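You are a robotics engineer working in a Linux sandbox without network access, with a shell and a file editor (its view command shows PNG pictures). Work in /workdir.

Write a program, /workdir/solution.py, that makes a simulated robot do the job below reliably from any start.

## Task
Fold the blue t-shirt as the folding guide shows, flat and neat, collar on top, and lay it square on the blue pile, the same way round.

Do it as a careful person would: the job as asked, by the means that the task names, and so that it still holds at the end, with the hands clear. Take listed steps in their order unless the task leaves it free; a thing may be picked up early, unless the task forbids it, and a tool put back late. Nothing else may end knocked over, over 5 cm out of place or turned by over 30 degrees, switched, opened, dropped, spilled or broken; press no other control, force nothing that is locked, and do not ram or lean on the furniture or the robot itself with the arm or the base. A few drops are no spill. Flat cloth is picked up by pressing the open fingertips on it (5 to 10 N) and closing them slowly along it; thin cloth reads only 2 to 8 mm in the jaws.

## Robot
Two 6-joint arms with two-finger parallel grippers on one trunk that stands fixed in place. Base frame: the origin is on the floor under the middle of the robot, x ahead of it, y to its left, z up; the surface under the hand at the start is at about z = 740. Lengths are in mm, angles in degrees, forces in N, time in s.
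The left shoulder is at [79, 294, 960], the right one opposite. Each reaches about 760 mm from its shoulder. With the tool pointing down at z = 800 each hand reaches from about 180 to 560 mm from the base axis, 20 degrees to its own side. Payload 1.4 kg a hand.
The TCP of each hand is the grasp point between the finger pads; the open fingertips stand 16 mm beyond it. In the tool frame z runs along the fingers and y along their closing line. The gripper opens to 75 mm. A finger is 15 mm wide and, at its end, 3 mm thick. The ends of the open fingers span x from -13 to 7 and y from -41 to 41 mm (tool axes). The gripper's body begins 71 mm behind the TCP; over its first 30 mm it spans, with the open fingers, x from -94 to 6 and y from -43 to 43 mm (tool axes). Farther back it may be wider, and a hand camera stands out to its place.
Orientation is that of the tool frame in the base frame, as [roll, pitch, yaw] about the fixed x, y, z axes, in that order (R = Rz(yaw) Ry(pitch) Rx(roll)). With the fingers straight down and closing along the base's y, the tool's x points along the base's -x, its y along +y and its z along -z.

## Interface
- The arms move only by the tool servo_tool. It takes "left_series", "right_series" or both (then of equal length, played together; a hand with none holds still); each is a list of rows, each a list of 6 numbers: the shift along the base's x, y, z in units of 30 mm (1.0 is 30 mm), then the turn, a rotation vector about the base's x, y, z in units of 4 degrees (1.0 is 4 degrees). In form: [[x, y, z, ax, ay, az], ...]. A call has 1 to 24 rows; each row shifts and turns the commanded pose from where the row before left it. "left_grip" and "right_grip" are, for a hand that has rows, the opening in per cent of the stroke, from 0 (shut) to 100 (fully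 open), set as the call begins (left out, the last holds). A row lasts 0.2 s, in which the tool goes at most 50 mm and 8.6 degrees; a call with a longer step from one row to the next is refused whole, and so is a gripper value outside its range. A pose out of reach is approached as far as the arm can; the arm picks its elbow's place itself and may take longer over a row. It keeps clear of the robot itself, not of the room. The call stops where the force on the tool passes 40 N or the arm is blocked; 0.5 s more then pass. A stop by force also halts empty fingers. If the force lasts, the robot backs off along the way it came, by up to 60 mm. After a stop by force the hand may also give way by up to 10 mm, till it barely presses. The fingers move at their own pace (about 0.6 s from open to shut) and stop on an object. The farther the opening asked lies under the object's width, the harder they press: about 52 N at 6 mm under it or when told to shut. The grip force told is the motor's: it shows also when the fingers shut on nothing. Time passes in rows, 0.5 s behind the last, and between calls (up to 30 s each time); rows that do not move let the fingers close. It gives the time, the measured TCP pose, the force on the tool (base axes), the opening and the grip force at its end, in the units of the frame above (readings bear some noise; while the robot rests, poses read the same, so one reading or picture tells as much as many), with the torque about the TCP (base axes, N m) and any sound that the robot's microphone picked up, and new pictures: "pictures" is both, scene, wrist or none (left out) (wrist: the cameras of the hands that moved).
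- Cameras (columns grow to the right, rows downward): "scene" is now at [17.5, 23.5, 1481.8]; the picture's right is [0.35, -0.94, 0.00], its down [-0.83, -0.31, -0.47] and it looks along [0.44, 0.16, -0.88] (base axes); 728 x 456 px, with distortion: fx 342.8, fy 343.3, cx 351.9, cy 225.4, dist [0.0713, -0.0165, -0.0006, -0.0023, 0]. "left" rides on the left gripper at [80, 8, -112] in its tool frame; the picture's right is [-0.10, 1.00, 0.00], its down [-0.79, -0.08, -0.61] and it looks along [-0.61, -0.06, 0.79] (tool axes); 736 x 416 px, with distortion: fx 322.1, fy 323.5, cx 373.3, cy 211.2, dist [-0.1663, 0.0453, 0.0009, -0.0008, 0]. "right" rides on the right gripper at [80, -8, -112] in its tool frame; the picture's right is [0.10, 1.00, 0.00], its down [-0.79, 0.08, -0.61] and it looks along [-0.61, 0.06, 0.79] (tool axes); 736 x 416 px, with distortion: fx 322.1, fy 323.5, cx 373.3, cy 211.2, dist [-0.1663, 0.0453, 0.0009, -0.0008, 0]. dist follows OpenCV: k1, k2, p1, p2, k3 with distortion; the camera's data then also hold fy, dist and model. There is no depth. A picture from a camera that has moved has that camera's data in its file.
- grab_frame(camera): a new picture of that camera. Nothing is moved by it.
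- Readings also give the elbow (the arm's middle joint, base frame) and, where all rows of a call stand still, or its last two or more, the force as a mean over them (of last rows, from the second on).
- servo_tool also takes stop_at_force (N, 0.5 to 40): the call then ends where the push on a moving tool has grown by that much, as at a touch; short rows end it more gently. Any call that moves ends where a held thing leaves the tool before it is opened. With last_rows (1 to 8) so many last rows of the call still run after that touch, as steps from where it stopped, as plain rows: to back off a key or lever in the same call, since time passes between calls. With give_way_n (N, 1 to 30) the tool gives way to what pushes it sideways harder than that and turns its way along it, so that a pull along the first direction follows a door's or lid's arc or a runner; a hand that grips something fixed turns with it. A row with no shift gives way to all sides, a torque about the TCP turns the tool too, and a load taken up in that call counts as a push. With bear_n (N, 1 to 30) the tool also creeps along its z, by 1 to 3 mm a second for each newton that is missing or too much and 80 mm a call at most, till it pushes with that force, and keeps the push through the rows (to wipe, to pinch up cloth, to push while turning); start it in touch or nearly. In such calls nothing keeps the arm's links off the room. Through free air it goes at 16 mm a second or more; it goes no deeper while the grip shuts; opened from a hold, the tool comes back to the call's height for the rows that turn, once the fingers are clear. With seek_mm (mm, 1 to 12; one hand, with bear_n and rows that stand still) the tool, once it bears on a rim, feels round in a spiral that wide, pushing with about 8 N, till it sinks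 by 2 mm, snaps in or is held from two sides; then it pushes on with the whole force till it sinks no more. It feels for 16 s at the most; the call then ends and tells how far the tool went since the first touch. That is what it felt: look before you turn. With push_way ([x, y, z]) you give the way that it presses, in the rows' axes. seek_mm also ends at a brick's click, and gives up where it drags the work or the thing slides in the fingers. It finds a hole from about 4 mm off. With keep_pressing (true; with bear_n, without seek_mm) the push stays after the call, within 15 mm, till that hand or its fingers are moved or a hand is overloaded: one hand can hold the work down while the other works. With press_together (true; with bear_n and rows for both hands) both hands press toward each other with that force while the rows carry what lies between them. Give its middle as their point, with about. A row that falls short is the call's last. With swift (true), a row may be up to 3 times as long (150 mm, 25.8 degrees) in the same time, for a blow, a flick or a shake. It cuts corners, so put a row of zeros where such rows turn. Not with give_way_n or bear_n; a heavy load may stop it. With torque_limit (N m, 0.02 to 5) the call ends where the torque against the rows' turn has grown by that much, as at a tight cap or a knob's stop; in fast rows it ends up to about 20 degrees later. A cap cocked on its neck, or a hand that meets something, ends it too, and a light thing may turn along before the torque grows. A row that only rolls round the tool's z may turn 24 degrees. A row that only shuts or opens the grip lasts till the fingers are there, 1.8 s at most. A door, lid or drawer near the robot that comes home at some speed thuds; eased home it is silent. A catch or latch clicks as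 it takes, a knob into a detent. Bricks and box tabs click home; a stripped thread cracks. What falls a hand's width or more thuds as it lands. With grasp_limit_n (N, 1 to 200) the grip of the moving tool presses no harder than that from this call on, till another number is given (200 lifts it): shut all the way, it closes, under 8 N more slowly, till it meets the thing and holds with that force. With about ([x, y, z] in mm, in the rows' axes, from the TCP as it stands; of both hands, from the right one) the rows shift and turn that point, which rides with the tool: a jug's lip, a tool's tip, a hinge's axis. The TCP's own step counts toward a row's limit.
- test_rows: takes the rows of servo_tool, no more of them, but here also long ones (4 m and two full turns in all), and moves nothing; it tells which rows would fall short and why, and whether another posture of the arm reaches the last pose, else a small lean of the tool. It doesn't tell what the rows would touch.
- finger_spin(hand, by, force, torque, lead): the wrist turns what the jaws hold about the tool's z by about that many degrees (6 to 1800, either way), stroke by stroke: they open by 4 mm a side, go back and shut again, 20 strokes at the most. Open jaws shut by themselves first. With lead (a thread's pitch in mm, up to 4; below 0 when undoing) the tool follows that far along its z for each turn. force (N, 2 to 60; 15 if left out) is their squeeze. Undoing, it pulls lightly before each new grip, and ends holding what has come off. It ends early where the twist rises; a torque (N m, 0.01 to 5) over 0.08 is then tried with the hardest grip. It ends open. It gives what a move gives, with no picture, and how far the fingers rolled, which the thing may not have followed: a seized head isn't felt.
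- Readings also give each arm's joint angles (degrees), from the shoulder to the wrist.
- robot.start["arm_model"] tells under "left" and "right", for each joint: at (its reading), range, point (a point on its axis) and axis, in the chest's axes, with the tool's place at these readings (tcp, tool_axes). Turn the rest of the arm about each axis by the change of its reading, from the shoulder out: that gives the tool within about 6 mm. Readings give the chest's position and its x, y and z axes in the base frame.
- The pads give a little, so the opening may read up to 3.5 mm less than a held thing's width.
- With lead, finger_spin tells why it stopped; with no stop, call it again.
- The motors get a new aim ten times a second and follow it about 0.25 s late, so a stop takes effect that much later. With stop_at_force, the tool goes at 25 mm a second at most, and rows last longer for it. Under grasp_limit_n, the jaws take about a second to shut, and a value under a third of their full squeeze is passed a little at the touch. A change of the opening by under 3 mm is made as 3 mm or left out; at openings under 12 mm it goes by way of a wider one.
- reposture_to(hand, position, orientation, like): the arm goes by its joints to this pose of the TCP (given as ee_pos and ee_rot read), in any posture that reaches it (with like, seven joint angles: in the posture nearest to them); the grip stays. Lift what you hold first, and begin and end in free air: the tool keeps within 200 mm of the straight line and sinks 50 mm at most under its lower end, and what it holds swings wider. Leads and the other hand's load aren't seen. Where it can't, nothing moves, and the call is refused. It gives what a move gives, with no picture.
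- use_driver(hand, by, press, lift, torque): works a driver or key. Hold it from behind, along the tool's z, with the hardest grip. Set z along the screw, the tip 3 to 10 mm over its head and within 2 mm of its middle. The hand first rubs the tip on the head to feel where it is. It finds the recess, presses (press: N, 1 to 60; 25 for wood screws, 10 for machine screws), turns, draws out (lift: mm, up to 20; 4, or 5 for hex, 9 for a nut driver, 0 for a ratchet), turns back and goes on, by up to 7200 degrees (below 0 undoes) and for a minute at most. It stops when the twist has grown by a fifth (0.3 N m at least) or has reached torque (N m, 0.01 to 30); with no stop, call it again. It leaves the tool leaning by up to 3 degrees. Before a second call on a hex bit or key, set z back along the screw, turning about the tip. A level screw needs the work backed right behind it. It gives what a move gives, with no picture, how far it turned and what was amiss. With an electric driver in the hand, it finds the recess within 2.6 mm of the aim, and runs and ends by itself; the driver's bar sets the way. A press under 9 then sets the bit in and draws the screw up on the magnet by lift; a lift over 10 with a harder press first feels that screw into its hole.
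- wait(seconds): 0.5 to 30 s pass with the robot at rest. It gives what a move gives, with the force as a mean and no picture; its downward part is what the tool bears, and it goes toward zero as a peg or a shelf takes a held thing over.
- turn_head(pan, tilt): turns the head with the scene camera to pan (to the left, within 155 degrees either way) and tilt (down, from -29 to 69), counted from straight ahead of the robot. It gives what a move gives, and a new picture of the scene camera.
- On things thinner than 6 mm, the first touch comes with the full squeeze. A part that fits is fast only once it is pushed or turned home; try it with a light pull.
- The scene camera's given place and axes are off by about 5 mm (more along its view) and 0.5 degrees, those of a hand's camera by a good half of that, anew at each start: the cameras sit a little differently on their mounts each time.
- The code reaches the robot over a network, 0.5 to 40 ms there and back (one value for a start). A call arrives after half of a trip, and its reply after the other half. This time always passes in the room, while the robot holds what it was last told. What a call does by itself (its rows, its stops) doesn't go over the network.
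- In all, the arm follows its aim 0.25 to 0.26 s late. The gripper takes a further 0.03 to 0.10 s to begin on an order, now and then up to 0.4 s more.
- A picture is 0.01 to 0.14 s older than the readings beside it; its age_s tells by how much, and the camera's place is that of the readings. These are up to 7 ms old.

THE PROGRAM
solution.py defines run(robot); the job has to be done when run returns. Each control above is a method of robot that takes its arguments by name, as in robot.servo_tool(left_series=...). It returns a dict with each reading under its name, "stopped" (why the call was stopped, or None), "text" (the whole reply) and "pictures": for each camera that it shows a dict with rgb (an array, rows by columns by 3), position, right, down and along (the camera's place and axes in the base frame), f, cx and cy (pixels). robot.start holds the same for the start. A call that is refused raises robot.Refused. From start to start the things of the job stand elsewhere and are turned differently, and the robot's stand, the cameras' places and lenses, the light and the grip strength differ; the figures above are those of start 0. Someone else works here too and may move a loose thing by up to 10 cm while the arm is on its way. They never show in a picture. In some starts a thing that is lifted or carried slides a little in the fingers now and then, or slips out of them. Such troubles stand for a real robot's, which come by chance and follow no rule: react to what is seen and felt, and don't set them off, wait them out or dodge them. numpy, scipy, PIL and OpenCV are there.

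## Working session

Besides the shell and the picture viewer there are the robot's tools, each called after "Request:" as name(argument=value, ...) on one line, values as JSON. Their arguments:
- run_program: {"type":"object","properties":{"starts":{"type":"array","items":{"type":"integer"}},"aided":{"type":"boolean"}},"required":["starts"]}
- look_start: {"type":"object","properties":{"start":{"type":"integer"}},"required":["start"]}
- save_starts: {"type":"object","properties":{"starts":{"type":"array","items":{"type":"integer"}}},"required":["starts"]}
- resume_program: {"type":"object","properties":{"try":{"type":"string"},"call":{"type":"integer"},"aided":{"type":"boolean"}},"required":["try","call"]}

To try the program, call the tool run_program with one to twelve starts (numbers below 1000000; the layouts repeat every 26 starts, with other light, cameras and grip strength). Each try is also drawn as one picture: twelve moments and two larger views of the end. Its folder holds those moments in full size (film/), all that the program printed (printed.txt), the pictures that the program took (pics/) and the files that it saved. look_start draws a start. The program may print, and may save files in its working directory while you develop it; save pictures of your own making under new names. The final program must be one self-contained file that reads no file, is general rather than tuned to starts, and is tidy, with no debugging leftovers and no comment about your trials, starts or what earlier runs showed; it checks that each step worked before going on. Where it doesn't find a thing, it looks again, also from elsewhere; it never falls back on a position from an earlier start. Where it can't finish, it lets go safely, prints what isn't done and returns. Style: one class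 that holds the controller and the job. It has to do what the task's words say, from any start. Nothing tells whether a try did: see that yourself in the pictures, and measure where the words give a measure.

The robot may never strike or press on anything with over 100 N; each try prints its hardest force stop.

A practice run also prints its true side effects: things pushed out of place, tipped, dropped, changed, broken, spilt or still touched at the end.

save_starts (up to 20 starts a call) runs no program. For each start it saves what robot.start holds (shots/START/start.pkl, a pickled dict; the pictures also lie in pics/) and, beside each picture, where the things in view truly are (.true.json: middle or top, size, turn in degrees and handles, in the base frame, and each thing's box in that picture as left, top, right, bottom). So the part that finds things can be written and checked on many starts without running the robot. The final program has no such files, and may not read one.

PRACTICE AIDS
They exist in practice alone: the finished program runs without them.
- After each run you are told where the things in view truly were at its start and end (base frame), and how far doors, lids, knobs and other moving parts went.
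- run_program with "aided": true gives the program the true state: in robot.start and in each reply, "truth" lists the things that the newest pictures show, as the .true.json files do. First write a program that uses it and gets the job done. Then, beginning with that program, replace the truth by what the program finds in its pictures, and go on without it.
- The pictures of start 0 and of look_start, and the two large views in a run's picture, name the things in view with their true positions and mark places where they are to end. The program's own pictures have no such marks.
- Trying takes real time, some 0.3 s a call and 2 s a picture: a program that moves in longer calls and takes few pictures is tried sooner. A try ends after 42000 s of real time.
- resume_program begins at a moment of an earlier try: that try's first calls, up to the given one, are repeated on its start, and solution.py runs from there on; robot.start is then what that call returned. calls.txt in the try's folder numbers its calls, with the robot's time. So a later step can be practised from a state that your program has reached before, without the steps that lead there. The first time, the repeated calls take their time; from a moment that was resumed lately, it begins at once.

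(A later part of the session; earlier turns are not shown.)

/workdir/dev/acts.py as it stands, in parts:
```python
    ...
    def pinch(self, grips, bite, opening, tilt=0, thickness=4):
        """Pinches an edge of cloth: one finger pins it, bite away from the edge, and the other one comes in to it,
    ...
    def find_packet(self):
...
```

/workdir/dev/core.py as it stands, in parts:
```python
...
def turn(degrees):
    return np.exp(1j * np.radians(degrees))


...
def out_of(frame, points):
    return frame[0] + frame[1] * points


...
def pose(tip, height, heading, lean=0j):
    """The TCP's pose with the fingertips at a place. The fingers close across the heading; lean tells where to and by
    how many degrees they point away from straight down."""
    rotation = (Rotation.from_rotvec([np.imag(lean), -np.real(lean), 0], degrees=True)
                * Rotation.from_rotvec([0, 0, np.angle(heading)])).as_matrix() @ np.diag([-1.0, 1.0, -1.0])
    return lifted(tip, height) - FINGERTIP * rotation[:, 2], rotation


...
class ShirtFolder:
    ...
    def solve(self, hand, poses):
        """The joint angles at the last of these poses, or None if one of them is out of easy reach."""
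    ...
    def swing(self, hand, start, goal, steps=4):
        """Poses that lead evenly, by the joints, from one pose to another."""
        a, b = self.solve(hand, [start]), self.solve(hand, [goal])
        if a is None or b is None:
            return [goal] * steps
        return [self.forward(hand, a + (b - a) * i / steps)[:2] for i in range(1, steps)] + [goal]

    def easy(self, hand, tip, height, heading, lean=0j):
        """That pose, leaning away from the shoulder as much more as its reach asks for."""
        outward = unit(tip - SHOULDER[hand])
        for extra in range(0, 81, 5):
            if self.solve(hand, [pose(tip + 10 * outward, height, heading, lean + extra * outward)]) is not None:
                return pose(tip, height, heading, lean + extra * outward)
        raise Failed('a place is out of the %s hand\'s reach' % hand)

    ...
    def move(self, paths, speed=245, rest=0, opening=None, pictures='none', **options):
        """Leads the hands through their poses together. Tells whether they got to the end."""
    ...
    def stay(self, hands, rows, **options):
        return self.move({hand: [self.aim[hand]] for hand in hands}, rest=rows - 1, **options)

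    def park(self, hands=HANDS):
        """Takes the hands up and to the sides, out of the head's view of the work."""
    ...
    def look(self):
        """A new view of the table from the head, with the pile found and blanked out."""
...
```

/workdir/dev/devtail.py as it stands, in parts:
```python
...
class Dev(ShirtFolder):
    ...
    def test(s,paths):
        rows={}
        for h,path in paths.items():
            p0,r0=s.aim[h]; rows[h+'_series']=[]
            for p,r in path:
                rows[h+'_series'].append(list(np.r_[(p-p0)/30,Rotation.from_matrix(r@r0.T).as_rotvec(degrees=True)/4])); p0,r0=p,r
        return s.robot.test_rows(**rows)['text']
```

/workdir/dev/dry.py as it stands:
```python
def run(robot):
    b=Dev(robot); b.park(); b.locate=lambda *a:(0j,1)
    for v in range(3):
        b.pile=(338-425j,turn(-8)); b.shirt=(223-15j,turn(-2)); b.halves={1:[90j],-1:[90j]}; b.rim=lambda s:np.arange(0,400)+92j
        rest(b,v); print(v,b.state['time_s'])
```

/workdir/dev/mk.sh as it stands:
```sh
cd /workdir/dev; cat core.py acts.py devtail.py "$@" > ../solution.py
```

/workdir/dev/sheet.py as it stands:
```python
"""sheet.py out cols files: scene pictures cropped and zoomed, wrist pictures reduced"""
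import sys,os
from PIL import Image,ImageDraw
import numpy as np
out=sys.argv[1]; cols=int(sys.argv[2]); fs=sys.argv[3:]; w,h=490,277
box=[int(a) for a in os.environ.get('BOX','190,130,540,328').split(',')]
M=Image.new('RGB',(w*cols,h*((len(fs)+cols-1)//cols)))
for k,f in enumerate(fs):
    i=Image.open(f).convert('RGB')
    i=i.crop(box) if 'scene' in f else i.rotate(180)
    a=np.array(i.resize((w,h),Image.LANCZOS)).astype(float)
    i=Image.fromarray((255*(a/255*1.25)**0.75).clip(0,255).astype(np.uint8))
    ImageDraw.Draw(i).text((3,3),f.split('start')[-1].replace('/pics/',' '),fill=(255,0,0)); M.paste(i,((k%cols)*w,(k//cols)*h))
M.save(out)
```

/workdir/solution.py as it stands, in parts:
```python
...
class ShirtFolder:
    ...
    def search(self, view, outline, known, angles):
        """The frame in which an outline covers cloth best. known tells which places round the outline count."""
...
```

```bash
cd /workdir; for r in 016 017 018 019 020 021 022; do echo "== $r $(sed -n '/^def run/,$p' runs/${r}_start24/solution.py | md5sum | cut -c1-6)"; grep " look" runs/${r}_start24/log.txt | tail -1 | cut -c1-330; done; for r in 017 020 022; do sed -n '/^def run/,$p' runs/${r}_start24/solution.py | cut -c1-260 | tail -n +3; done
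```

```text
== 016 038e42
13 look {'centre': [468.0, -42.0, 756.0], 'top_z': 794.0, 'own_corners': [[438.0, -13.0, 773.0], [417.0, -44.0, 787.0], [523.0, -108.0, 761.0], [520.0, -15.0, 753.0]], 'lies_open': 0.35, 'neck': [620.0, -44.0, 742.0]}
== 017 6ae7f7
11 look {'centre': [407.0, -28.0, 753.0], 'top_z': 795.0, 'own_corners': [[464.0, -47.0, 777.0], [474.0, -9.0, 779.0], [423.0, -80.0, 745.0], [435.0, 21.0, 750.0]], 'lies_open': 0.27, 'neck': [516.0, -30.0, 742.0]}
== 018 2bf937
11 look {'centre': [441.0, -39.0, 763.0], 'top_z': 808.0, 'own_corners': [[411.0, -63.0, 743.0], [447.0, -12.0, 741.0], [409.0, -79.0, 785.0], [402.0, 6.0, 776.0]], 'lies_open': 0.17, 'neck': [428.0, -41.0, 742.0]}
== 019 2bf937
1 look {'centre': [404.0, -14.0, 751.0], 'top_z': 784.0, 'own_corners': [[501.0, -47.0, 744.0], [525.0, 12.0, 745.0], [418.0, -68.0, 745.0], [436.0, 30.0, 749.0]], 'lies_open': 0.27, 'neck': [514.0, -22.0, 742.0]}
== 020 2bf937
12 look {'centre': [325.0, -327.0, 781.0], 'top_z': 832.0, 'own_corners': [[405.0, -434.0, 804.0], [416.0, -261.0, 756.0], [381.0, -316.0, 766.0], [311.0, -254.0, 750.0]], 'lies_open': 0.35, 'neck': [404.0, -221.0, 742.0]}
== 021 d6d731
12 look {'centre': [330.0, -393.0, 804.0], 'top_z': 838.0, 'own_corners': [[414.0, -445.0, 804.0], [450.0, -378.0, 789.0], [340.0, -444.0, 808.0], [362.0, -353.0, 801.0]], 'lies_open': 0.24, 'neck': [435.0, -402.0, 804.0]}
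== 022 d6d731
12 look {'centre': [333.0, -389.0, 802.0], 'top_z': 834.0, 'own_corners': [[419.0, -433.0, 808.0], [453.0, -372.0, 785.0], [343.0, -439.0, 808.0], [366.0, -349.0, 797.0]], 'lies_open': 0.25, 'neck': [441.0, -399.0, 804.0]}
    b.offset=-5+6j; b.pics='none'
    b.fold_hem(); b.look(); b.find_packet()
    F=b.packet; U=F[1]; L,W=b.size.real,b.size.imag; k=(b.k-18)%3
    if k==0: flip(b,out_of(F,-L/2),-U,1j*U,L,shift=-190)
    if k==1: flip(b,out_of(F,.5j*W),1j*U,U,W,shift=60j)
    if k==2:
        Q=b.pile; e=out_of(F,-.5j*W)
        drag(b,e,-1j*U,U,[[(e,30),(out_of(Q,-10+190j),40),(out_of(Q,-10+110j),100),(out_of(Q,-10+40j),100)],[(out_of(Q,-10-65j),80)]])
    F=b.packet; U=F[1]; L,W=b.size.real,b.size.imag; k=(b.k-21)%2
    Q=b.pile; e=out_of(F,-.5j*W); bite,tilt=((32,18),(30,30))[k]
    drag(b,e,-1j*U,U,[[(e,25),(out_of(Q,-5+190j),30),(out_of(Q,-5+130j),100),(out_of(Q,-5+40j),100)],[(out_of(Q,-5-62j),80)]],bite,46,tilt)
```

```bash
cd /workdir; cat > dev/e15.py <<'EOF'
def rest(b,v):
    b.find_packet(); F=b.packet; U=F[1]; Q=b.pile; bite=36
    e=complex(b.cloth.real[abs(b.cloth.imag)<5].max())
    p=b.pinch({'right':(out_of(F,e),U,1j*U,34)},bite,50,6,10)['right']
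    L=e.real+b.size.real/2-bite
    b.move({'right':[b.easy('right',p-back*U,h,1j*U,34j*U*k) for back,h,k in ((0,30,1),(0.15*L,0.55*L,.8),(0.45*L,0.9*L,.4),(0.55*L,L+85,0))]},speed=150,pictures='both')
    a,c=p-0.55*L*U,out_of(Q,-125)+b.offset; sweep=np.angle(Q[1]/U,deg=True)-180
    b.move({'right':[b.easy('right',a+(c-a)*s,L+85,1j*U*turn(sweep*s)) for s in np.arange(1,7)/6]},pictures='both')
    b.move({'right':[b.easy('right',out_of(Q,-112+f*L)+b.offset,62+h,-1j*Q[1],-t*Q[1]) for f,h,t in ((0,L,0),(0.3,0.8*L,5),(0.6,0.55*L,10),(0.9,50,15),(1,24,15))]},speed=150,pictures='both')
    b.stay(['right'],1,opening=28)
    b.move({'right':[b.easy('right',out_of(Q,-112+L+25)+b.offset,62+24,-1j*Q[1],-15*Q[1])]},speed=100)
    b.park(['right']); b.look(); inspect(b)
def inspect(b):
    Q=b.pile
    for back in (25,50,80):
        g=pose(out_of(Q,-back+0j),190,Q[1],(back-25)/2*Q[1])
        if b.solve('right',[g]) is not None: break
    b.move({'right':b.swing('right',b.aim['right'],g)},opening=75,pictures='wrist')
def run(robot):
    b=Dev(robot); b.shirt=(0j,1+0j); b.offset=6-2j
    try: rest(b,0)
    except Failed as e: print('FAILED',e)
EOF
sh dev/mk.sh e15.py dry.py; python3 dev/fake.py 24 /workdir/runs/029_start336/pics/082_scene.png | tail; sh dev/mk.sh e15.py
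```

```text
0 28.8
1 53.7
2 78.60000000000001
time 78.60000000000001
```

Request:
resume_program(try="029_start336", call=64, aided=true)

```text
start 336: the program ran to its end; ended at 141 s after 13 calls; force stops 0; side effects: none; picture: runs/034_start336/film.png
truly, at the start (base frame, mm): blue t-shirt middle [454.0, -22.0, 742.0], its own corners (two of the hem, then the upper outer ends) [[218.0, -183.0, 742.0], [227.0, 150.0, 742.0], [573.0, 227.0, 742.0], [563.0, -277.0, 743.0]], the middle of its top edge [657.0, -27.0, 742.0], 100% lying open; folded blue t-shirt middle [338.0, -425.0, 792.0], turned -98.0 degrees; folded blue t-shirt middle [340.0, -433.0, 771.0], turned -97.0 degrees; folded blue t-shirt middle [346.0, -430.0, 750.0], turned -100.0 degrees; folding guide middle [756.0, -175.0, 873.0], turned -95.0 degrees
truly, at the end (base frame, mm): blue t-shirt middle [268.0, -349.0, 795.0], its own corners (two of the hem, then the upper outer ends) [[343.0, -422.0, 812.0], [259.0, -470.0, 808.0], [185.0, -330.0, 750.0], [250.0, -364.0, 818.0]], the middle of its top edge [195.0, -415.0, 776.0], 24% lying open; folded blue t-shirt middle [338.0, -425.0, 792.0], turned -98.0 degrees; folded blue t-shirt middle [340.0, -433.0, 771.0], turned -97.0 degrees; folded blue t-shirt middle [346.0, -430.0, 750.0], turned -100.0 degrees
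```

```bash
cd /workdir; cut -c1-300 runs/034_start336/log.txt;  BOX=220,110,570,308 python3 dev/sheet.py /tmp/b.png 3 runs/034_start336/pics/*.png
```

```text
1 look {'centre': [406.0, -17.0, 752.0], 'corners': [[327.0, 82.0, 751.0], [305.0, -99.0, 759.0], [503.0, -117.0, 747.0], [516.0, 65.0, 777.0]], 'top_z': 782.0, 'own_corners': [[500.0, -63.0, 748.0], [518.0, 20.0, 747.0], [418.0, -83.0, 749.0], [444.0, 24.0, 752.0]], 'neck': [519.0, -22.0, 742.0]} P
packet (410-13j) -3.2 (211+187j)
2 pinch r t 118.2 [504.1 -27.6 788.9] off [-2.1  1.5  4.3] F [0.7, 0.9, 0.5] w 50.4  real 8 
locate {'right': (np.complex128(13+0j), np.float64(0.9505511957173309))}
3 pinch r t 119.1 [511.7 -27.7 766.7] off [-2.6  0.1  3.5] F [-1.6, -1.0, 0.7] w 50.4  real 15 
4 pinch.stay r t 120.8 [511.2 -25.7 759.8] off [-3.1  2.1 -3.4] F [-0.7, -1.7, 9.1] w 50.1  real 35 
5 pinch r t 122.6 [495.2 -19.4 757.6] off [ 5.7  7.  -4.1] F [-0.5, -1.1, 7.7] w 2.7  real 61 
6 rest r t 125.5 [ 388.4  -12.  1002.5] off [-2.7  2.2 -7.4] F [-2.1, -2.3, -2.5] w 2.4  real 104 
7 rest r t 130.9 [ 216.3 -404.9 1006.4] off [-3.6  0.  -4. ] F [-1.1, 1.5, -1.0] w 2.1  real 165 
8 rest r t 133.8 [ 400.9 -424.   838.4] off [-4.4  2.1 -3.1] F [-3.4, 1.1, -0.1] w 2.1  real 219 
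9 rest.stay r t 134.8 [ 403.2 -424.7  838.3] off [-2.1  1.4 -3.2] F [-1.3, 0.5, 1.0] w 27.9  real 239 
10 rest r t 135.7 [ 427.9 -428.5  839.2] off [-2.2  0.5 -2.3] F [-4.1, 0.6, 0.4] w 27.9  real 261 
11 park r t 138.8 [ 197.5 -599.8  947.1] off [-2.5  0.2 -2.9] F [1.6, -3.4, 0.6] w 27.9  real 268 
12 look {'centre': [268.0, -349.0, 795.0], 'corners': [[162.0, -392.0, 748.0], [316.0, -471.0, 804.0], [418.0, -405.0, 822.0], [220.0, -275.0, 773.0]], 'top_z': 850.0, 'own_corners': [[343.0, -422.0, 812.0], [259.0, -470.0, 808.0], [185.0, -330.0, 750.0], [250.0, -364.0, 818.0]], 'neck': [195.0, -41
13 inspect r t 141.1 [ 303.  -417.1  941.3] off [-3.3 -0.8 -4.7] F [1.8, -2.1, -0.2] w 74.7  real 273 
```

View /tmp/b.png

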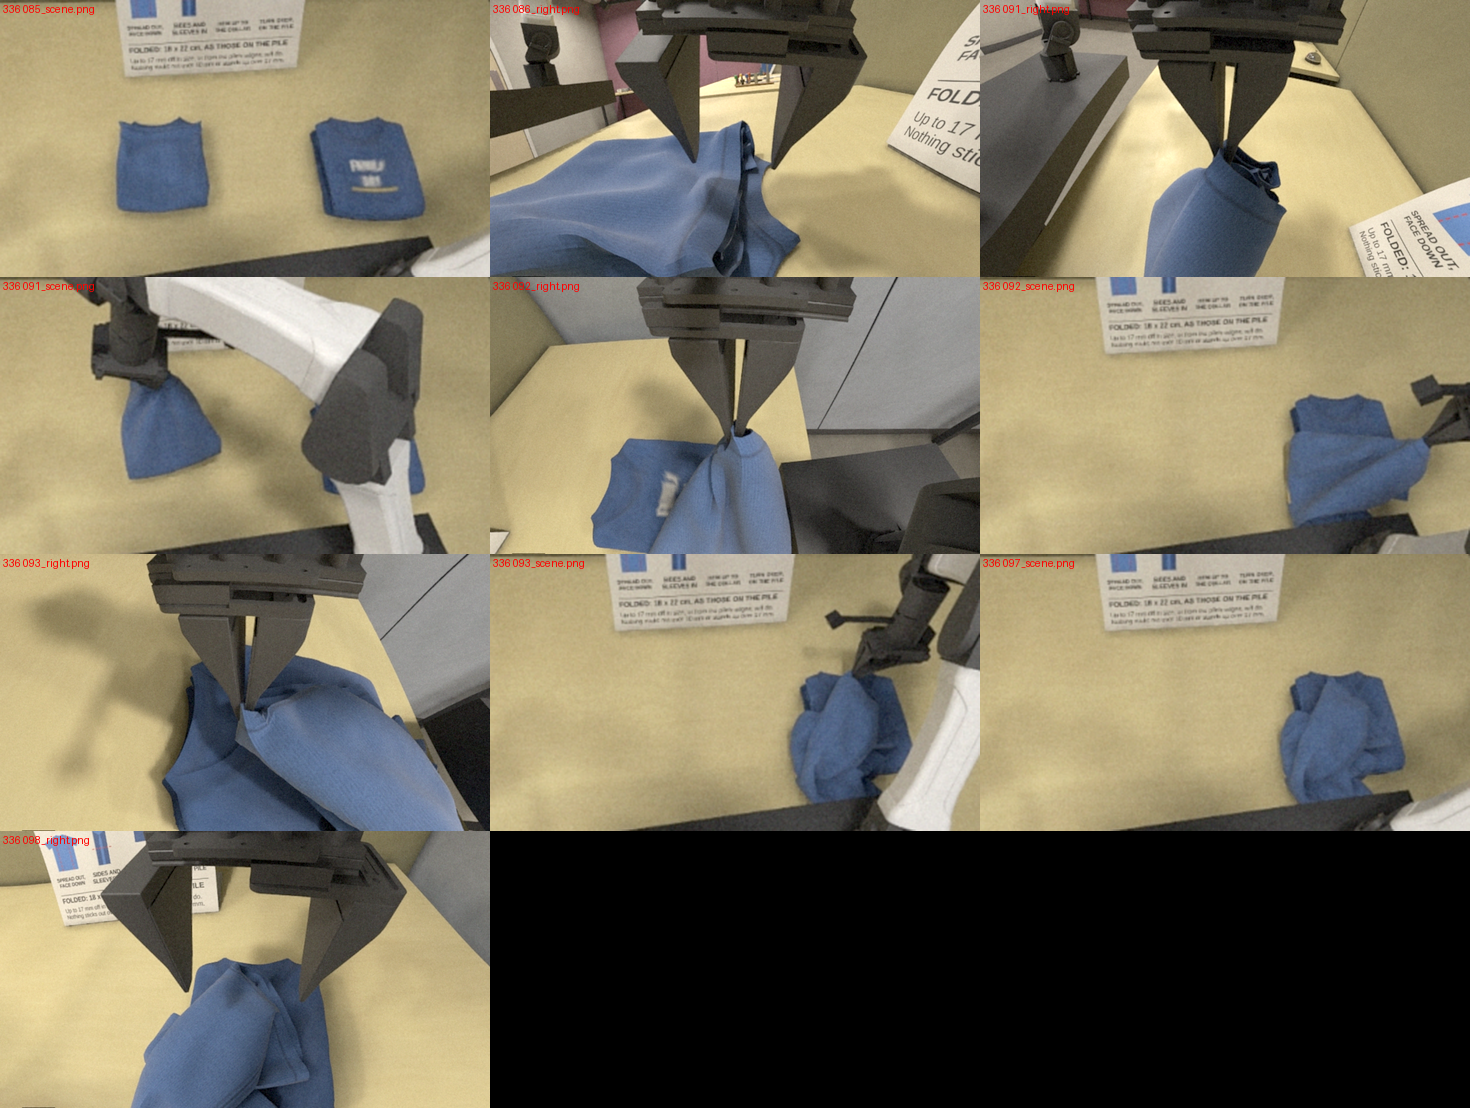

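```bash
cd /workdir; for r in 023 024 025 026; do grep " look" runs/${r}_start24/log.txt | tail -1 | cut -c1-420; done; python3 -c "
from PIL import Image
ims=[Image.open(f'runs/0{r}_start24/film.png') for r in (23,24,25,26)]; print(ims[0].size)
w,h=ims[0].size; M=Image.new('RGB',(1600,1200))
for k,i in enumerate(ims):
    c=i.crop((0,int(h*0.6),w,h)); c=c.resize((800,int(800*c.size[1]/c.size[0]))); M.paste(c,((k%2)*800,(k//2)*c.size[1]))
M.crop((0,0,1600,2*c.size[1])).save('/tmp/a.png')"
```

```text
16 look {'centre': [322.0, -419.0, 813.0], 'top_z': 840.0, 'own_corners': [[413.0, -463.0, 823.0], [443.0, -386.0, 804.0], [335.0, -469.0, 807.0], [351.0, -379.0, 813.0]], 'lies_open': 0.26, 'neck': [429.0, -418.0, 806.0]} PILE [([336.0, -440.0], None)]
16 look {'centre': [325.0, -419.0, 813.0], 'top_z': 841.0, 'own_corners': [[411.0, -471.0, 813.0], [451.0, -367.0, 807.0], [346.0, -461.0, 808.0], [351.0, -382.0, 817.0]], 'lies_open': 0.29, 'neck': [429.0, -427.0, 804.0]} PILE [([337.0, -432.0], None)]
17 look {'centre': [423.0, 38.0, 756.0], 'top_z': 786.0, 'own_corners': [[465.0, 81.0, 753.0], [524.0, 11.0, 745.0], [432.0, -52.0, 765.0], [438.0, 36.0, 750.0]], 'lies_open': 0.26, 'neck': [514.0, -22.0, 742.0]} PILE [([338.0, -425.0], -98.0)]
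16 look {'centre': [328.0, -394.0, 817.0], 'top_z': 845.0, 'own_corners': [[422.0, -370.0, 811.0], [433.0, -449.0, 813.0], [355.0, -436.0, 815.0], [338.0, -441.0, 825.0]], 'lies_open': 0.25, 'neck': [429.0, -425.0, 808.0]} PILE [([338.0, -425.0], -99.0)]
(1280, 1000)
```

View /tmp/a.png

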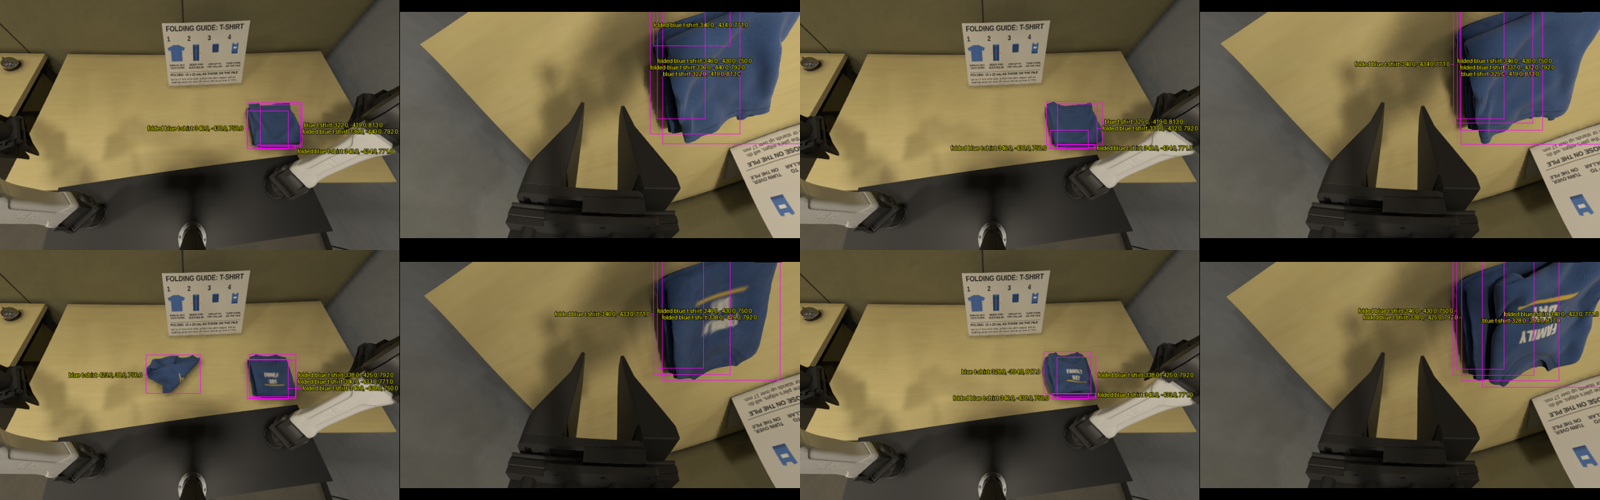

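```bash
cd /workdir; cat > dev/e14.py <<'EOF'
import re
def run(robot):
    b=Dev(robot); b.note=lambda *a:None
    b.move({'left':[pose(450+200j,60,1,-20j)],'right':[pose(330-130j,60,1,20+10j)]},opening=0)
    b.stay(['right'],4,opening=46)
    for ln,lf in ((-10,-18),(-10,-35),(-10,-45),(15,-18),(28,-18)):
        for yn,yf in ((0,0),(0,-20),(20,-20)):
            out=[]
            for p,q in ((20,0),(30,0),(20,15),(30,15),(30,28)):
                Hn,Hf=turn(yn),turn(yf)
                N=pose(320+0j,25,Hn,p+1j*ln)
                t=b.test({'right':[N,N,N],'left':[pose(490+200j,25,Hf,q+1j*lf),pose(490+0j,25,Hf,q+1j*lf),pose(420+0j,25,Hf,q+1j*lf)]})
                if not out and ln==-10 and lf==-18 and yf==0: print(t)
                res='>170'
                for gap in (170,155,140,125,110):
                    t=b.test({'right':[N,N],'left':[pose(320+gap+200j,25,Hf,q+1j*lf),pose(320+gap+0j,25,Hf,q+1j*lf)]})
                    if 'short' in t:
                        if 'other arm' not in t: res+='?'
                        break
                    res=str(gap)
                out.append(res)
            print((ln,lf),(yn,yf),out)
EOF
sh dev/mk.sh e14.py
```

```text
(no output)
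```

Request:
run_program(starts=[24], aided=true)

```text
start 24: the program ran to its end; ended at 4 s after 343 calls; force stops 0; side effects: none; picture: runs/035_start24/film.png
truly, at the start (base frame, mm): blue t-shirt middle [454.0, -22.0, 742.0], its own corners (two of the hem, then the upper outer ends) [[218.0, -183.0, 742.0], [227.0, 150.0, 742.0], [573.0, 227.0, 742.0], [563.0, -277.0, 743.0]], the middle of its top edge [657.0, -27.0, 742.0], 100% lying open; folded blue t-shirt middle [338.0, -425.0, 792.0], turned -98.0 degrees; folded blue t-shirt middle [340.0, -433.0, 771.0], turned -97.0 degrees; folded blue t-shirt middle [346.0, -430.0, 750.0], turned -100.0 degrees; folding guide middle [756.0, -175.0, 873.0], turned -95.0 degrees
truly, at the end (base frame, mm): blue t-shirt middle [454.0, -22.0, 742.0], its own corners (two of the hem, then the upper outer ends) [[218.0, -183.0, 742.0], [227.0, 150.0, 742.0], [573.0, 227.0, 742.0], [563.0, -277.0, 743.0]], the middle of its top edge [657.0, -27.0, 742.0], 100% lying open; folded blue t-shirt middle [338.0, -425.0, 792.0], turned -98.0 degrees; folded blue t-shirt middle [346.0, -430.0, 750.0], turned -100.0 degrees; folded blue t-shirt middle [340.0, -433.0, 771.0], turned -97.0 degrees; folding guide middle [756.0, -175.0, 873.0], turned -95.0 degrees
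every row is in reach
(-10, -18) (0, 0) ['110', '>170?', '125', '>170?', '>170?']
(-10, -18) (0, -20) ['110', '>170?', '125', '>170?', '>170?']
(-10, -18) (20, -20) ['>170', '110', '125', '110', '140']
(-10, -35) (0, 0) ['110', '>170?', '140', '>170?', '>170?']
(-10, -35) (0, -20) ['110', '>170?', '140', '>170?', '>170?']
(-10, -35) (20, -20) ['110', '110', '140', '110', '155']
(-10, -45) (0, 0) ['110', '>170?', '110', '>170?', '>170?']
(-10, -45) (0, -20) ['110', '>170?', '125', '>170?', '>170?']
(-10, -45) (20, -20) ['110', '110', '140', '110', '155']
(15, -18) (0, 0) ['110', '>170?', '110', '>170?', '>170?']
(15, -18) (0, -20) ['110', '>170?', '110', '>170?', '>170?']
(15, -18) (20, -20) ['110', '110', '110', '110', '125']
(28, -18) (0, 0) ['110', '110', '110', '110', '110']
(28, -18) (0, -20) ['110', '110', '110', '110', '110']
(28, -18) (20, -20) ['110', '110', '110', '110', '110']
```

```bash
cd /workdir; cut -c1-250 runs/024_start24/log.txt | sed 's/ F \[[^]]*\]//; s/real.*//'
```

```text
1 look {'centre': [404.0, -14.0, 751.0], 'top_z': 784.0, 'own_corners': [[501.0, -47.0, 744.0], [525.0, 12.0, 745.0], [418.0, -68.0, 745.0], [436.0, 30.0, 749.0]], 'lies_open': 0.27, 'neck': [514.0, -22.0, 742.0]} PILE [([338.0, -425.0], None)]
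packet (416-15j) -5.0 (213+188j)
2 pinch r t 90.4 [ 403.6 -100.   799.1] off [-0.  -1.6  1.9] w 46.0  
locate {'right': (np.complex128(-5+4j), np.float64(0.9606269155109245))}
3 pinch r t 91.1 [ 402.5 -100.9  783.9] off [-1.1 -1.3  2.6] w 46.0  
4 pinch.stay r t 92.8 [ 402.3 -100.8  763.5] off [ -1.3  -1.2 -17.8] w 46.0  
5 pinch r t 94.2 [405.4 -77.8 764.2] off [ -0.2  -1.1 -17.1] w 5.2  
width 5.2
6 drag r t 97.5 [ 333.1 -364.8  931.9] off [-0.8 -2.1  1.7] w 5.2  
7 look {'centre': [336.0, -337.0, 834.0], 'top_z': 939.0, 'own_corners': [[415.0, -371.0, 863.0], [453.0, -341.0, 771.0], [358.0, -348.0, 867.0], [357.0, -316.0, 797.0]], 'lies_open': 0.14, 'neck': [433.0, -364.0, 819.0]} PILE [([338.0, -425.0], None
8 drag r t 98.6 [ 326.1 -413.3  931.8] off [-0.4 -1.2  1.6] w 5.2  
9 look {'centre': [333.0, -362.0, 842.0], 'top_z': 938.0, 'own_corners': [[411.0, -404.0, 866.0], [453.0, -337.0, 782.0], [355.0, -383.0, 873.0], [356.0, -332.0, 816.0]], 'lies_open': 0.18, 'neck': [427.0, -382.0, 823.0]} PILE [([338.0, -425.0], None
10 drag r t 99.7 [ 321.6 -448.5  932.2] off [ 0.3 -1.8  2. ] w 5.2  
11 look {'centre': [331.0, -386.0, 850.0], 'top_z': 938.0, 'own_corners': [[410.0, -432.0, 869.0], [453.0, -349.0, 797.0], [352.0, -414.0, 876.0], [355.0, -356.0, 826.0]], 'lies_open': 0.21, 'neck': [425.0, -401.0, 827.0]} PILE [([337.0, -432.0], Non
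12 drag r t 101.3 [ 310.6 -509.4  839.7] off [-1.4 -0.4  4.5] w 5.2  
13 look {'centre': [325.0, -420.0, 814.0], 'top_z': 847.0, 'own_corners': [[411.0, -471.0, 812.0], [451.0, -367.0, 807.0], [346.0, -462.0, 808.0], [351.0, -383.0, 817.0]], 'lies_open': 0.28, 'neck': [428.0, -427.0, 804.0]} PILE [([337.0, -432.0], Non
14 drag.stay r t 102.3 [ 309.8 -509.8  839. ] off [-2.2 -0.8  3.8] w 30.2  
15 park r t 104.0 [ 197.7 -601.1  950.8] off [-2.3 -1.1  0.8] w 30.2  
16 look {'centre': [325.0, -419.0, 813.0], 'top_z': 841.0, 'own_corners': [[411.0, -471.0, 813.0], [451.0, -367.0, 807.0], [346.0, -461.0, 808.0], [351.0, -382.0, 817.0]], 'lies_open': 0.29, 'neck': [429.0, -427.0, 804.0]} PILE [([337.0, -432.0], Non
```

```bash
cd /workdir; cut -c1-200 runs/029_start415/log.txt | sed 's/real.*//' | grep -v "park\|let_go" | cut -c1-170 | head -40; BOX=150,130,550,356 python3 dev/sheet.py /tmp/b.png 3 $(ls runs/029_start415/pics/*.png | tail -n +5)
```

```text
3 look {'centre': [440.0, 33.0, 742.0], 'corners': [[196.0, 181.0, 742.0], [222.0, -151.0, 742.0], [574.0, -209.0, 743.0], [535.0, 294.0, 743.0]], 'top_z': 748.0, 'own_co
shirt (217+26j) 4.6 1.0 [163, 163, 163, 164, 163, 202, 236, 246, 159] [164, 165, 164, 164, 163, 203, 236, 243, 156]
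4 pinch l t 7.8 [225.8 188.9 781.2] off [ 2.1  0.8 -1.3] F [0.9, -0.1, 1.2] w 40.0  
locate {'left': (np.complex128(-12-15j), np.float64(0.9119790940018674))}
5 pinch l t 8.8 [212.8 173.6 766.9] off [2.1 0.9 0.2] F [1.1, -0.1, 2.0] w 40.0  
6 pinch.stay l t 10.5 [212.9 173.4 757.3] off [ 2.2  0.7 -9.4] F [5.7, 0.7, 6.8] w 40.0  
7 pinch l t 11.8 [212.1 153.6 756.8] off [-3.1  0.3 -8. ] F [2.5, -0.2, 5.3] w 0.0  
11 look {'centre': [439.0, 33.0, 742.0], 'corners': [[195.0, 177.0, 743.0], [222.0, -150.0, 742.0], [574.0, -209.0, 742.0], [532.0, 294.0, 743.0]], 'top_z': 747.0, 'own_c
shirt (216+27j) 4.7 1.0 [158, 159, 159, 161, 162, 204, 236, 241, 153] [165, 165, 165, 165, 164, 206, 237, 245, 156]
12 pinch l t 18.9 [215.  157.5 788.7] off [ 3.2 -0.3  5.2] F [0.4, 1.6, 1.6] w 31.0  
locate {'left': (np.complex128(-15-21j), np.float64(0.90879732205256))}
13 pinch l t 19.8 [209.8 153.2 765.1] off [2.6 1.3 3.8] F [0.3, 0.5, 0.5] w 31.0  
14 pinch.stay l t 21.5 [205.6 152.3 758.1] off [-1.6  0.4 -3.2] F [3.3, 0.5, 7.1] w 31.0  
15 pinch l t 22.9 [206.8 138.8 756.6] off [-4.6  1.6 -4.7] F [3.0, -0.2, 8.4] w 0.0  
19 look {'centre': [434.0, 33.0, 742.0], 'corners': [[188.0, 170.0, 742.0], [220.0, -153.0, 742.0], [574.0, -206.0, 742.0], [520.0, 296.0, 742.0]], 'top_z': 747.0, 'own_c
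shirt (211+24j) 5.6 1.0 [155, 157, 157, 159, 160, 205, 237, 237, 151] [164, 165, 165, 164, 165, 206, 236, 242, 157]
20 pinch l t 30.2 [202.1 163.9 782.5] off [1.2 1.1 0.6] F [-0.3, 0.8, 1.0] w 42.0  
locate {'left': (np.complex128(-16-20j), np.float64(0.8271206284906202))}
21 pinch l t 30.9 [199.4 165.2 764.8] off [0.2 1.9 0.5] F [-1.5, -0.1, 1.0] w 42.0  
22 pinch.stay l t 32.6 [195.8 163.5 756.6] off [-3.4  0.2 -7.7] F [1.3, 0.4, 7.5] w 42.0  
23 pinch l t 33.9 [196.6 143.3 757. ] off [-7.7  0.6 -6.4] F [2.7, -0.4, 5.2] w 0.0  
27 look {'centre': [431.0, 33.0, 742.0], 'corners': [[183.0, 168.0, 742.0], [220.0, -158.0, 742.0], [575.0, -204.0, 742.0], [513.0, 297.0, 742.0]], 'top_z': 747.0, 'own_c
shirt (208+18j) 6.8 0.98 [157, 158, 159, 160, 160, 204, 236, 239, 153] [165, 165, 164, 165, 165, 205, 238, 245, 155]
28 pinch l t 41.2 [200.7 145.2 782.4] off [ 1.8  3.1 -1. ] F [-0.1, -0.2, 0.7] w 34.0  
locate {'left': (np.complex128(-19-23j), np.float64(0.9172941870875714))}
29 pinch l t 42.0 [196.7 141.1 766.9] off [ 1.7  3.6 -0.5] F [-0.1, -0.5, 1.9] w 34.0  
30 pinch.stay l t 43.7 [191.7 140.6 758.8] off [-3.3  3.1 -8.6] F [2.3, -0.3, 7.6] w 34.0  
31 pinch l t 45.0 [193.8 125.5 756.7] off [ -6.2   4.5 -10.7] F [2.9, -1.0, 10.6] w 0.0  
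35 look {'centre': [427.0, 33.0, 742.0], 'corners': [[177.0, 161.0, 743.0], [219.0, -160.0, 742.0], [574.0, -201.0, 742.0], [504.0, 298.0, 742.0]], 'top_z': 748.0, 'own_c
shirt (205+15j) 7.6 0.95 [153, 156, 157, 158, 160, 204, 236, 238, 151] [164, 165, 164, 165, 165, 204, 236, 244, 158]
FAILED the hem's corner cannot be folded in
```

View /tmp/b.png

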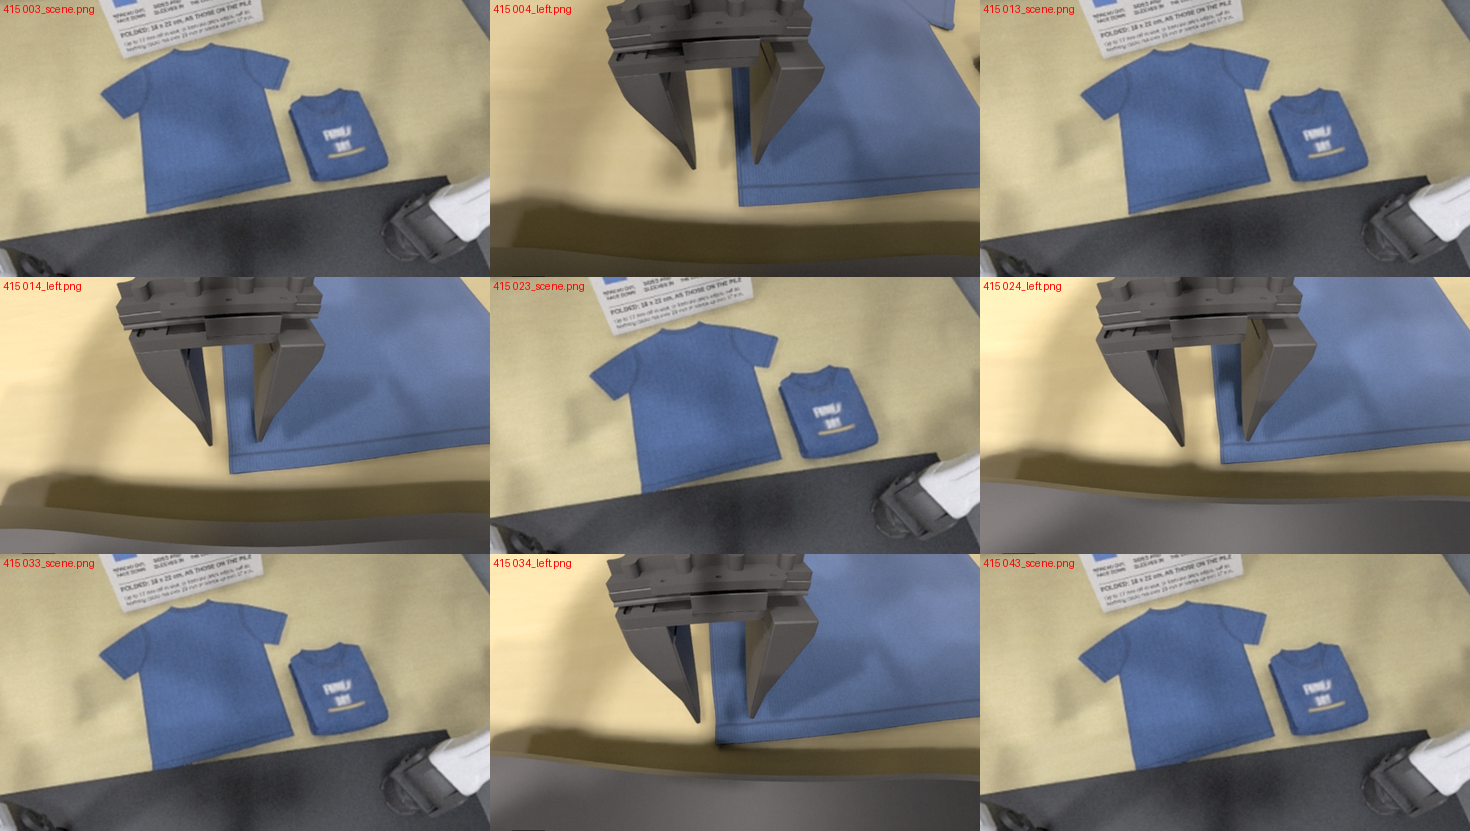

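```bash
cd /workdir; cat > dev/pinches.py <<'EOF'
import sys,glob,re
for d in sorted(glob.glob(sys.argv[1])):
    L=open(d+'/log.txt').read().split('\n'); out=[]
    for i,l in enumerate(L):
        if ' pinch.stay ' in l:
            n,_,h=l.split()[:3]
            for m in L[i:i+4]:
                if m.startswith(f'{int(n)+1} pinch {h}'):
                    p=[float(a) for a in re.search(r'\[([^]]*)\]',m).group(1).split()]; w=re.search(r' w ([\d.]+)',m).group(1)
                    out.append(f'{h}{p[0]:.0f}:{w}')
        if 'left the tool' in l: out.append('SLIP')
        elif 'stopped' in l: out.append('STOP')
    s=int(d.split('start')[-1]); print(d[5:],f'L{s%26} v{s//26}',' '.join(out))
EOF
python3 dev/pinches.py 'runs/02[789]_*'; grep -h "close_speed=40\|v%2" runs/029_start336/solution.py | tail -3 | cut -c1-200
```

```text
027_start11 L11 v0 l270:0.0 r257:0.0 l268:0.0 r257:2.0 l267:0.0 r261:2.3 l263:3.3 r256:2.4 l262:3.4 r254:2.3
027_start115 L11 v4 l266:2.0 r255:1.7 l267:2.0 r258:2.3 l265:2.0 r257:2.3 l262:2.0 r260:2.6 l259:3.5 r255:2.0
027_start141 L11 v5 l266:0.0 r258:1.4 SLIP SLIP l266:0.0 r256:2.3 l264:0.0 r263:2.3 l261:3.5 r262:3.5 l261:3.2 r257:2.9
027_start37 L11 v1 l267:0.0 r252:2.2 l264:0.0 r258:2.5 l260:3.7 r254:3.7 l262:2.2 r249:2.2 l261:2.2 r250:2.5
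027_start63 L11 v2 l273:0.0 r261:2.2 l269:3.2 r260:2.9 l269:3.6 r254:2.9 l266:2.2 r252:2.5 l263:2.2 r246:2.5
027_start89 L11 v3 l266:3.0 r257:0.2 l266:2.1 r254:3.4 l266:2.3 r254:2.3 l263:2.3 r254:2.3 l259:2.3 r257:2.3
028_start180 L24 v6 l240:1.8 l511:2.0 r238:3.1 r506:2.0 l232:2.9 r227:2.0 r413:6.9
028_start203 L21 v7 l253:1.7 l514:2.0 r271:2.6 r544:2.0 l240:2.0 r257:1.4 r456:6.4
028_start217 L9 v8 l269:2.9 l548:1.8 r291:2.9 r578:2.2 l265:1.8 r276:2.5 r438:11.2
028_start259 L25 v9 l216:2.3 l478:1.9 r232:2.3 r498:2.3 l198:1.9 r209:1.9 r419:6.1
028_start272 L12 v10 l180:1.6 l423:2.3 r241:2.3 r520:2.3
028_start301 L15 v11 l205:1.9 l454:1.9 r273:2.2 r543:2.5 r544:2.5 l202:1.9 r243:2.2 r445:10.5
029_start336 L24 v12 l243:0.0 l244:2.4 l507:2.1 r234:2.1 r495:2.1 l257:1.8 r245:1.5 r430:6.0 l334:5.1 r348:5.4 r325:6.0
029_start359 L21 v13 l259:2.3 l512:1.9 r277:2.3 r535:1.9 l262:2.7 r270:2.3 r367:6.5 STOP STOP
029_start373 L9 v14 l270:2.1 SLIP l266:2.4 l542:1.8 r289:0.0 r286:3.0 r559:1.8 l278:2.4 r289:3.0 r376:6.3 l346:6.6 r363:3.0 r354:7.5
029_start415 L25 v15 l212:0.0 l207:0.0 l197:0.0 l194:0.0
029_start428 L12 v16 l216:2.0 l424:2.0 r258:2.0 r523:2.0 STOP STOP
029_start457 L15 v17 l206:2.9 l448:2.2 r266:0.0 r262:2.4 r537:1.7 STOP STOP
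    b.tow(*grip(b,['right','side'][v%2]),b.pile,62,False)
```

```bash
cd /workdir; tail -12 runs/029_start359/log.txt | cut -c1-260; grep -A22 HALVES runs/029_start359/log.txt | sed 's/real.*//' | cut -c1-300
```

```text
59 let_go r t 110.5 [ 288.  -107.1  810.5] off [0.2 0.9 0.6] F [1.5, 1.4, -1.3] w 27.4  real 873 
60 park r t 114.2 [ 197.6 -599.3  950.8] off [-2.4  0.7  0.8] F [-1.6, 3.6, -0.9] w 27.4  real 879 
61 look {'centre': [388.0, 12.0, 763.0], 'corners': [[310.0, 66.0, 751.0], [304.0, -90.0, 769.0], [501.0, -36.0, 745.0], [461.0, 105.0, 752.0]], 'top_z': 801.0, 'own_corners': [[480.0, 53.0, 742.0], [449.0, 7.0, 764.0], [413.0, 46.0, 781.0], [417.0, 33.0, 759.
packet (396+27j) 14.0 (208+191j)
62 pinch l t 118.5 [302.   32.2 790. ] off [-1.7  0.7  2.1] F [-0.4, -1.0, 1.1] w 41.4  real 886 
62 pinch r t 118.5 [299.8 -87.7 789.7] off [-2.1 -0.2  1.8] F [0.5, 0.3, 1.2] w 41.4  real 886 
locate {'left': (np.complex128(-6.5-17j), np.float64(0.9386927956506345)), 'right': (np.complex128(-11.5-16j), np.float64(0.9789322173365393))}
63 pinch l t 119.3 [302.9  29.8 770.6] off [-0.7  1.6  1.8] F [0.1, 0.3, 2.6] w 41.4  real 892 
63 pinch r t 119.3 [295.2 -89.8 770.8] off [-1.7 -0.4  1.7] F [0.2, -0.8, 2.7] w 41.4  real 892 
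64 pinch.stay l t 121.3 [303.1  29.1 766.3] off [-0.5  0.9 -2.5] F [0.0, -0.6, 0.8] w 41.4 stopped in row 6 (right hand): the force on the tool passed its limit at 42 N (the reading real 918 
64 pinch.stay r t 121.3 [295.  -90.6 757.7] off [ -1.9  -1.2 -11.4] F [-1.3, -1.3, 6.6] w 41.4 stopped in row 6 (right hand): the force on the tool passed its limit at 42 N (the reading real 918 
FAILED end
HALVES {1: [85.74018289294865j, (420+102.66527677628943j)], -1: [79.45986224372385j, (420+89.12323160238329j)]} (-4-11j)
40 pinch l t 73.3 [243.8  68.8 783.5] off [-0.8  0.3 -0.4] F [-0.9, -0.2, 1.0] w 35.7  
40 pinch r t 73.3 [257.1 -63.8 783.9] off [0.6 0.3 0. ] F [0.4, -0.3, 1.5] w 35.7  
locate {'left': (np.complex128(-7-15j), np.float64(0.9808472531772962)), 'right': (np.complex128(-12-21j), np.float64(0.9482767506058576))}
41 pinch l t 74.3 [241.2  64.9 766.5] off [-0.9  0.5 -0.8] F [0.2, -0.6, 1.4] w 35.7  
41 pinch r t 74.3 [247.7 -74.  766.2] off [-0.5  0.3 -0.7] F [0.2, 0.1, 1.7] w 35.7  
42 pinch.stay l t 76.0 [241.1  65.1 766. ] off [-1.   0.7 -1.3] F [-0.1, 0.5, -0.3] w 35.7  
42 pinch.stay r t 76.0 [247.1 -73.2 760. ] off [-1.1  1.1 -6.9] F [1.7, 0.6, -2.4] w 35.7  
43 pinch l t 77.3 [262.3  62.2 762.2] off [ 2.4 -3.8 -4. ] F [-1.1, 1.1, 11.3] w 2.7  
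43 pinch r t 77.3 [270.  -68.4 755.7] off [  4.    4.3 -10.1] F [-2.8, -3.2, 11.0] w 2.3  
44 both l t 79.6 [226.   64.1 953.3] off [-2.6 -0.2  0.4] F [0.0, 0.6, -1.7] w 2.7  
44 both r t 79.6 [239.6 -74.8 953.5] off [-1.6  0.9  0.6] F [0.6, -0.5, -2.0] w 2.3  
45 look {'centre': [375.0, 13.0, 793.0], 'corners': [[224.0, 85.0, 937.0], [244.0, -74.0, 951.0], [546.0, -66.0, 744.0], [543.0, 104.0, 751.0]], 'top_z': 955.0, 'own_corners': [[239.0, 1.0, 943.0], [238.0, 21.0, 939.0], [480.0, -17.0, 747.0], [460.0, 57.0, 776.0]], 'neck': [555.0, 25.0, 742.0]} PILE
neck seen (560+41j)
46 both l t 83.4 [515.3  92.1 788.4] off [-0.1  0.9  1.6] F [-6.1, 0.7, 1.9] w 2.7  
46 both r t 83.4 [526.7 -51.3 791. ] off [-0.2  0.4  4.2] F [-6.1, -1.5, -0.3] w 2.3  
47 fold_hem.stay l t 84.8 [515.5  91.6 788.9] off [0.1 0.4 2.1] F [0.6, -0.3, 0.1] w 23.6  
47 fold_hem.stay r t 84.8 [527.3 -51.1 790.9] off [0.4 0.6 4.1] F [-4.1, -0.1, 0.3] w 24.3  
48 both l t 85.6 [534.8  94.  788.4] off [-0.5  1.   1.6] F [-7.2, 1.6, 1.1] w 23.6  
48 both r t 85.6 [544.5 -50.2 788.5] off [-1.1  0.2  1.9] F [-4.1, -0.7, 0.3] w 24.3  
49 park l t 89.9 [258.4 469.3 950.8] off [-1.6 -0.7  0.8] F [1.7, 0.8, 0.6] w 23.6  
49 park r t 89.9 [ 200.  -599.7  950.6] off [0.  0.3 0.6] F [2.1, -3.0, 0.4] w 24.3  
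50 look {'centre': [441.0, 18.0, 755.0], 'corners': [[337.0, 98.0, 754.0], [363.0, -79.0, 746.0], [546.0, -67.0, 744.0], [542.0, 104.0, 750.0]], 'top_z': 786.0, 'own_corners': [[541.0, 22.0, 743.0], [534.0, 45.0, 744.0], [479.0, -17.0, 747.0], [461.0, 56.0, 765.0]], 'neck': [554.0, 24.0, 742.0]} PIL
```

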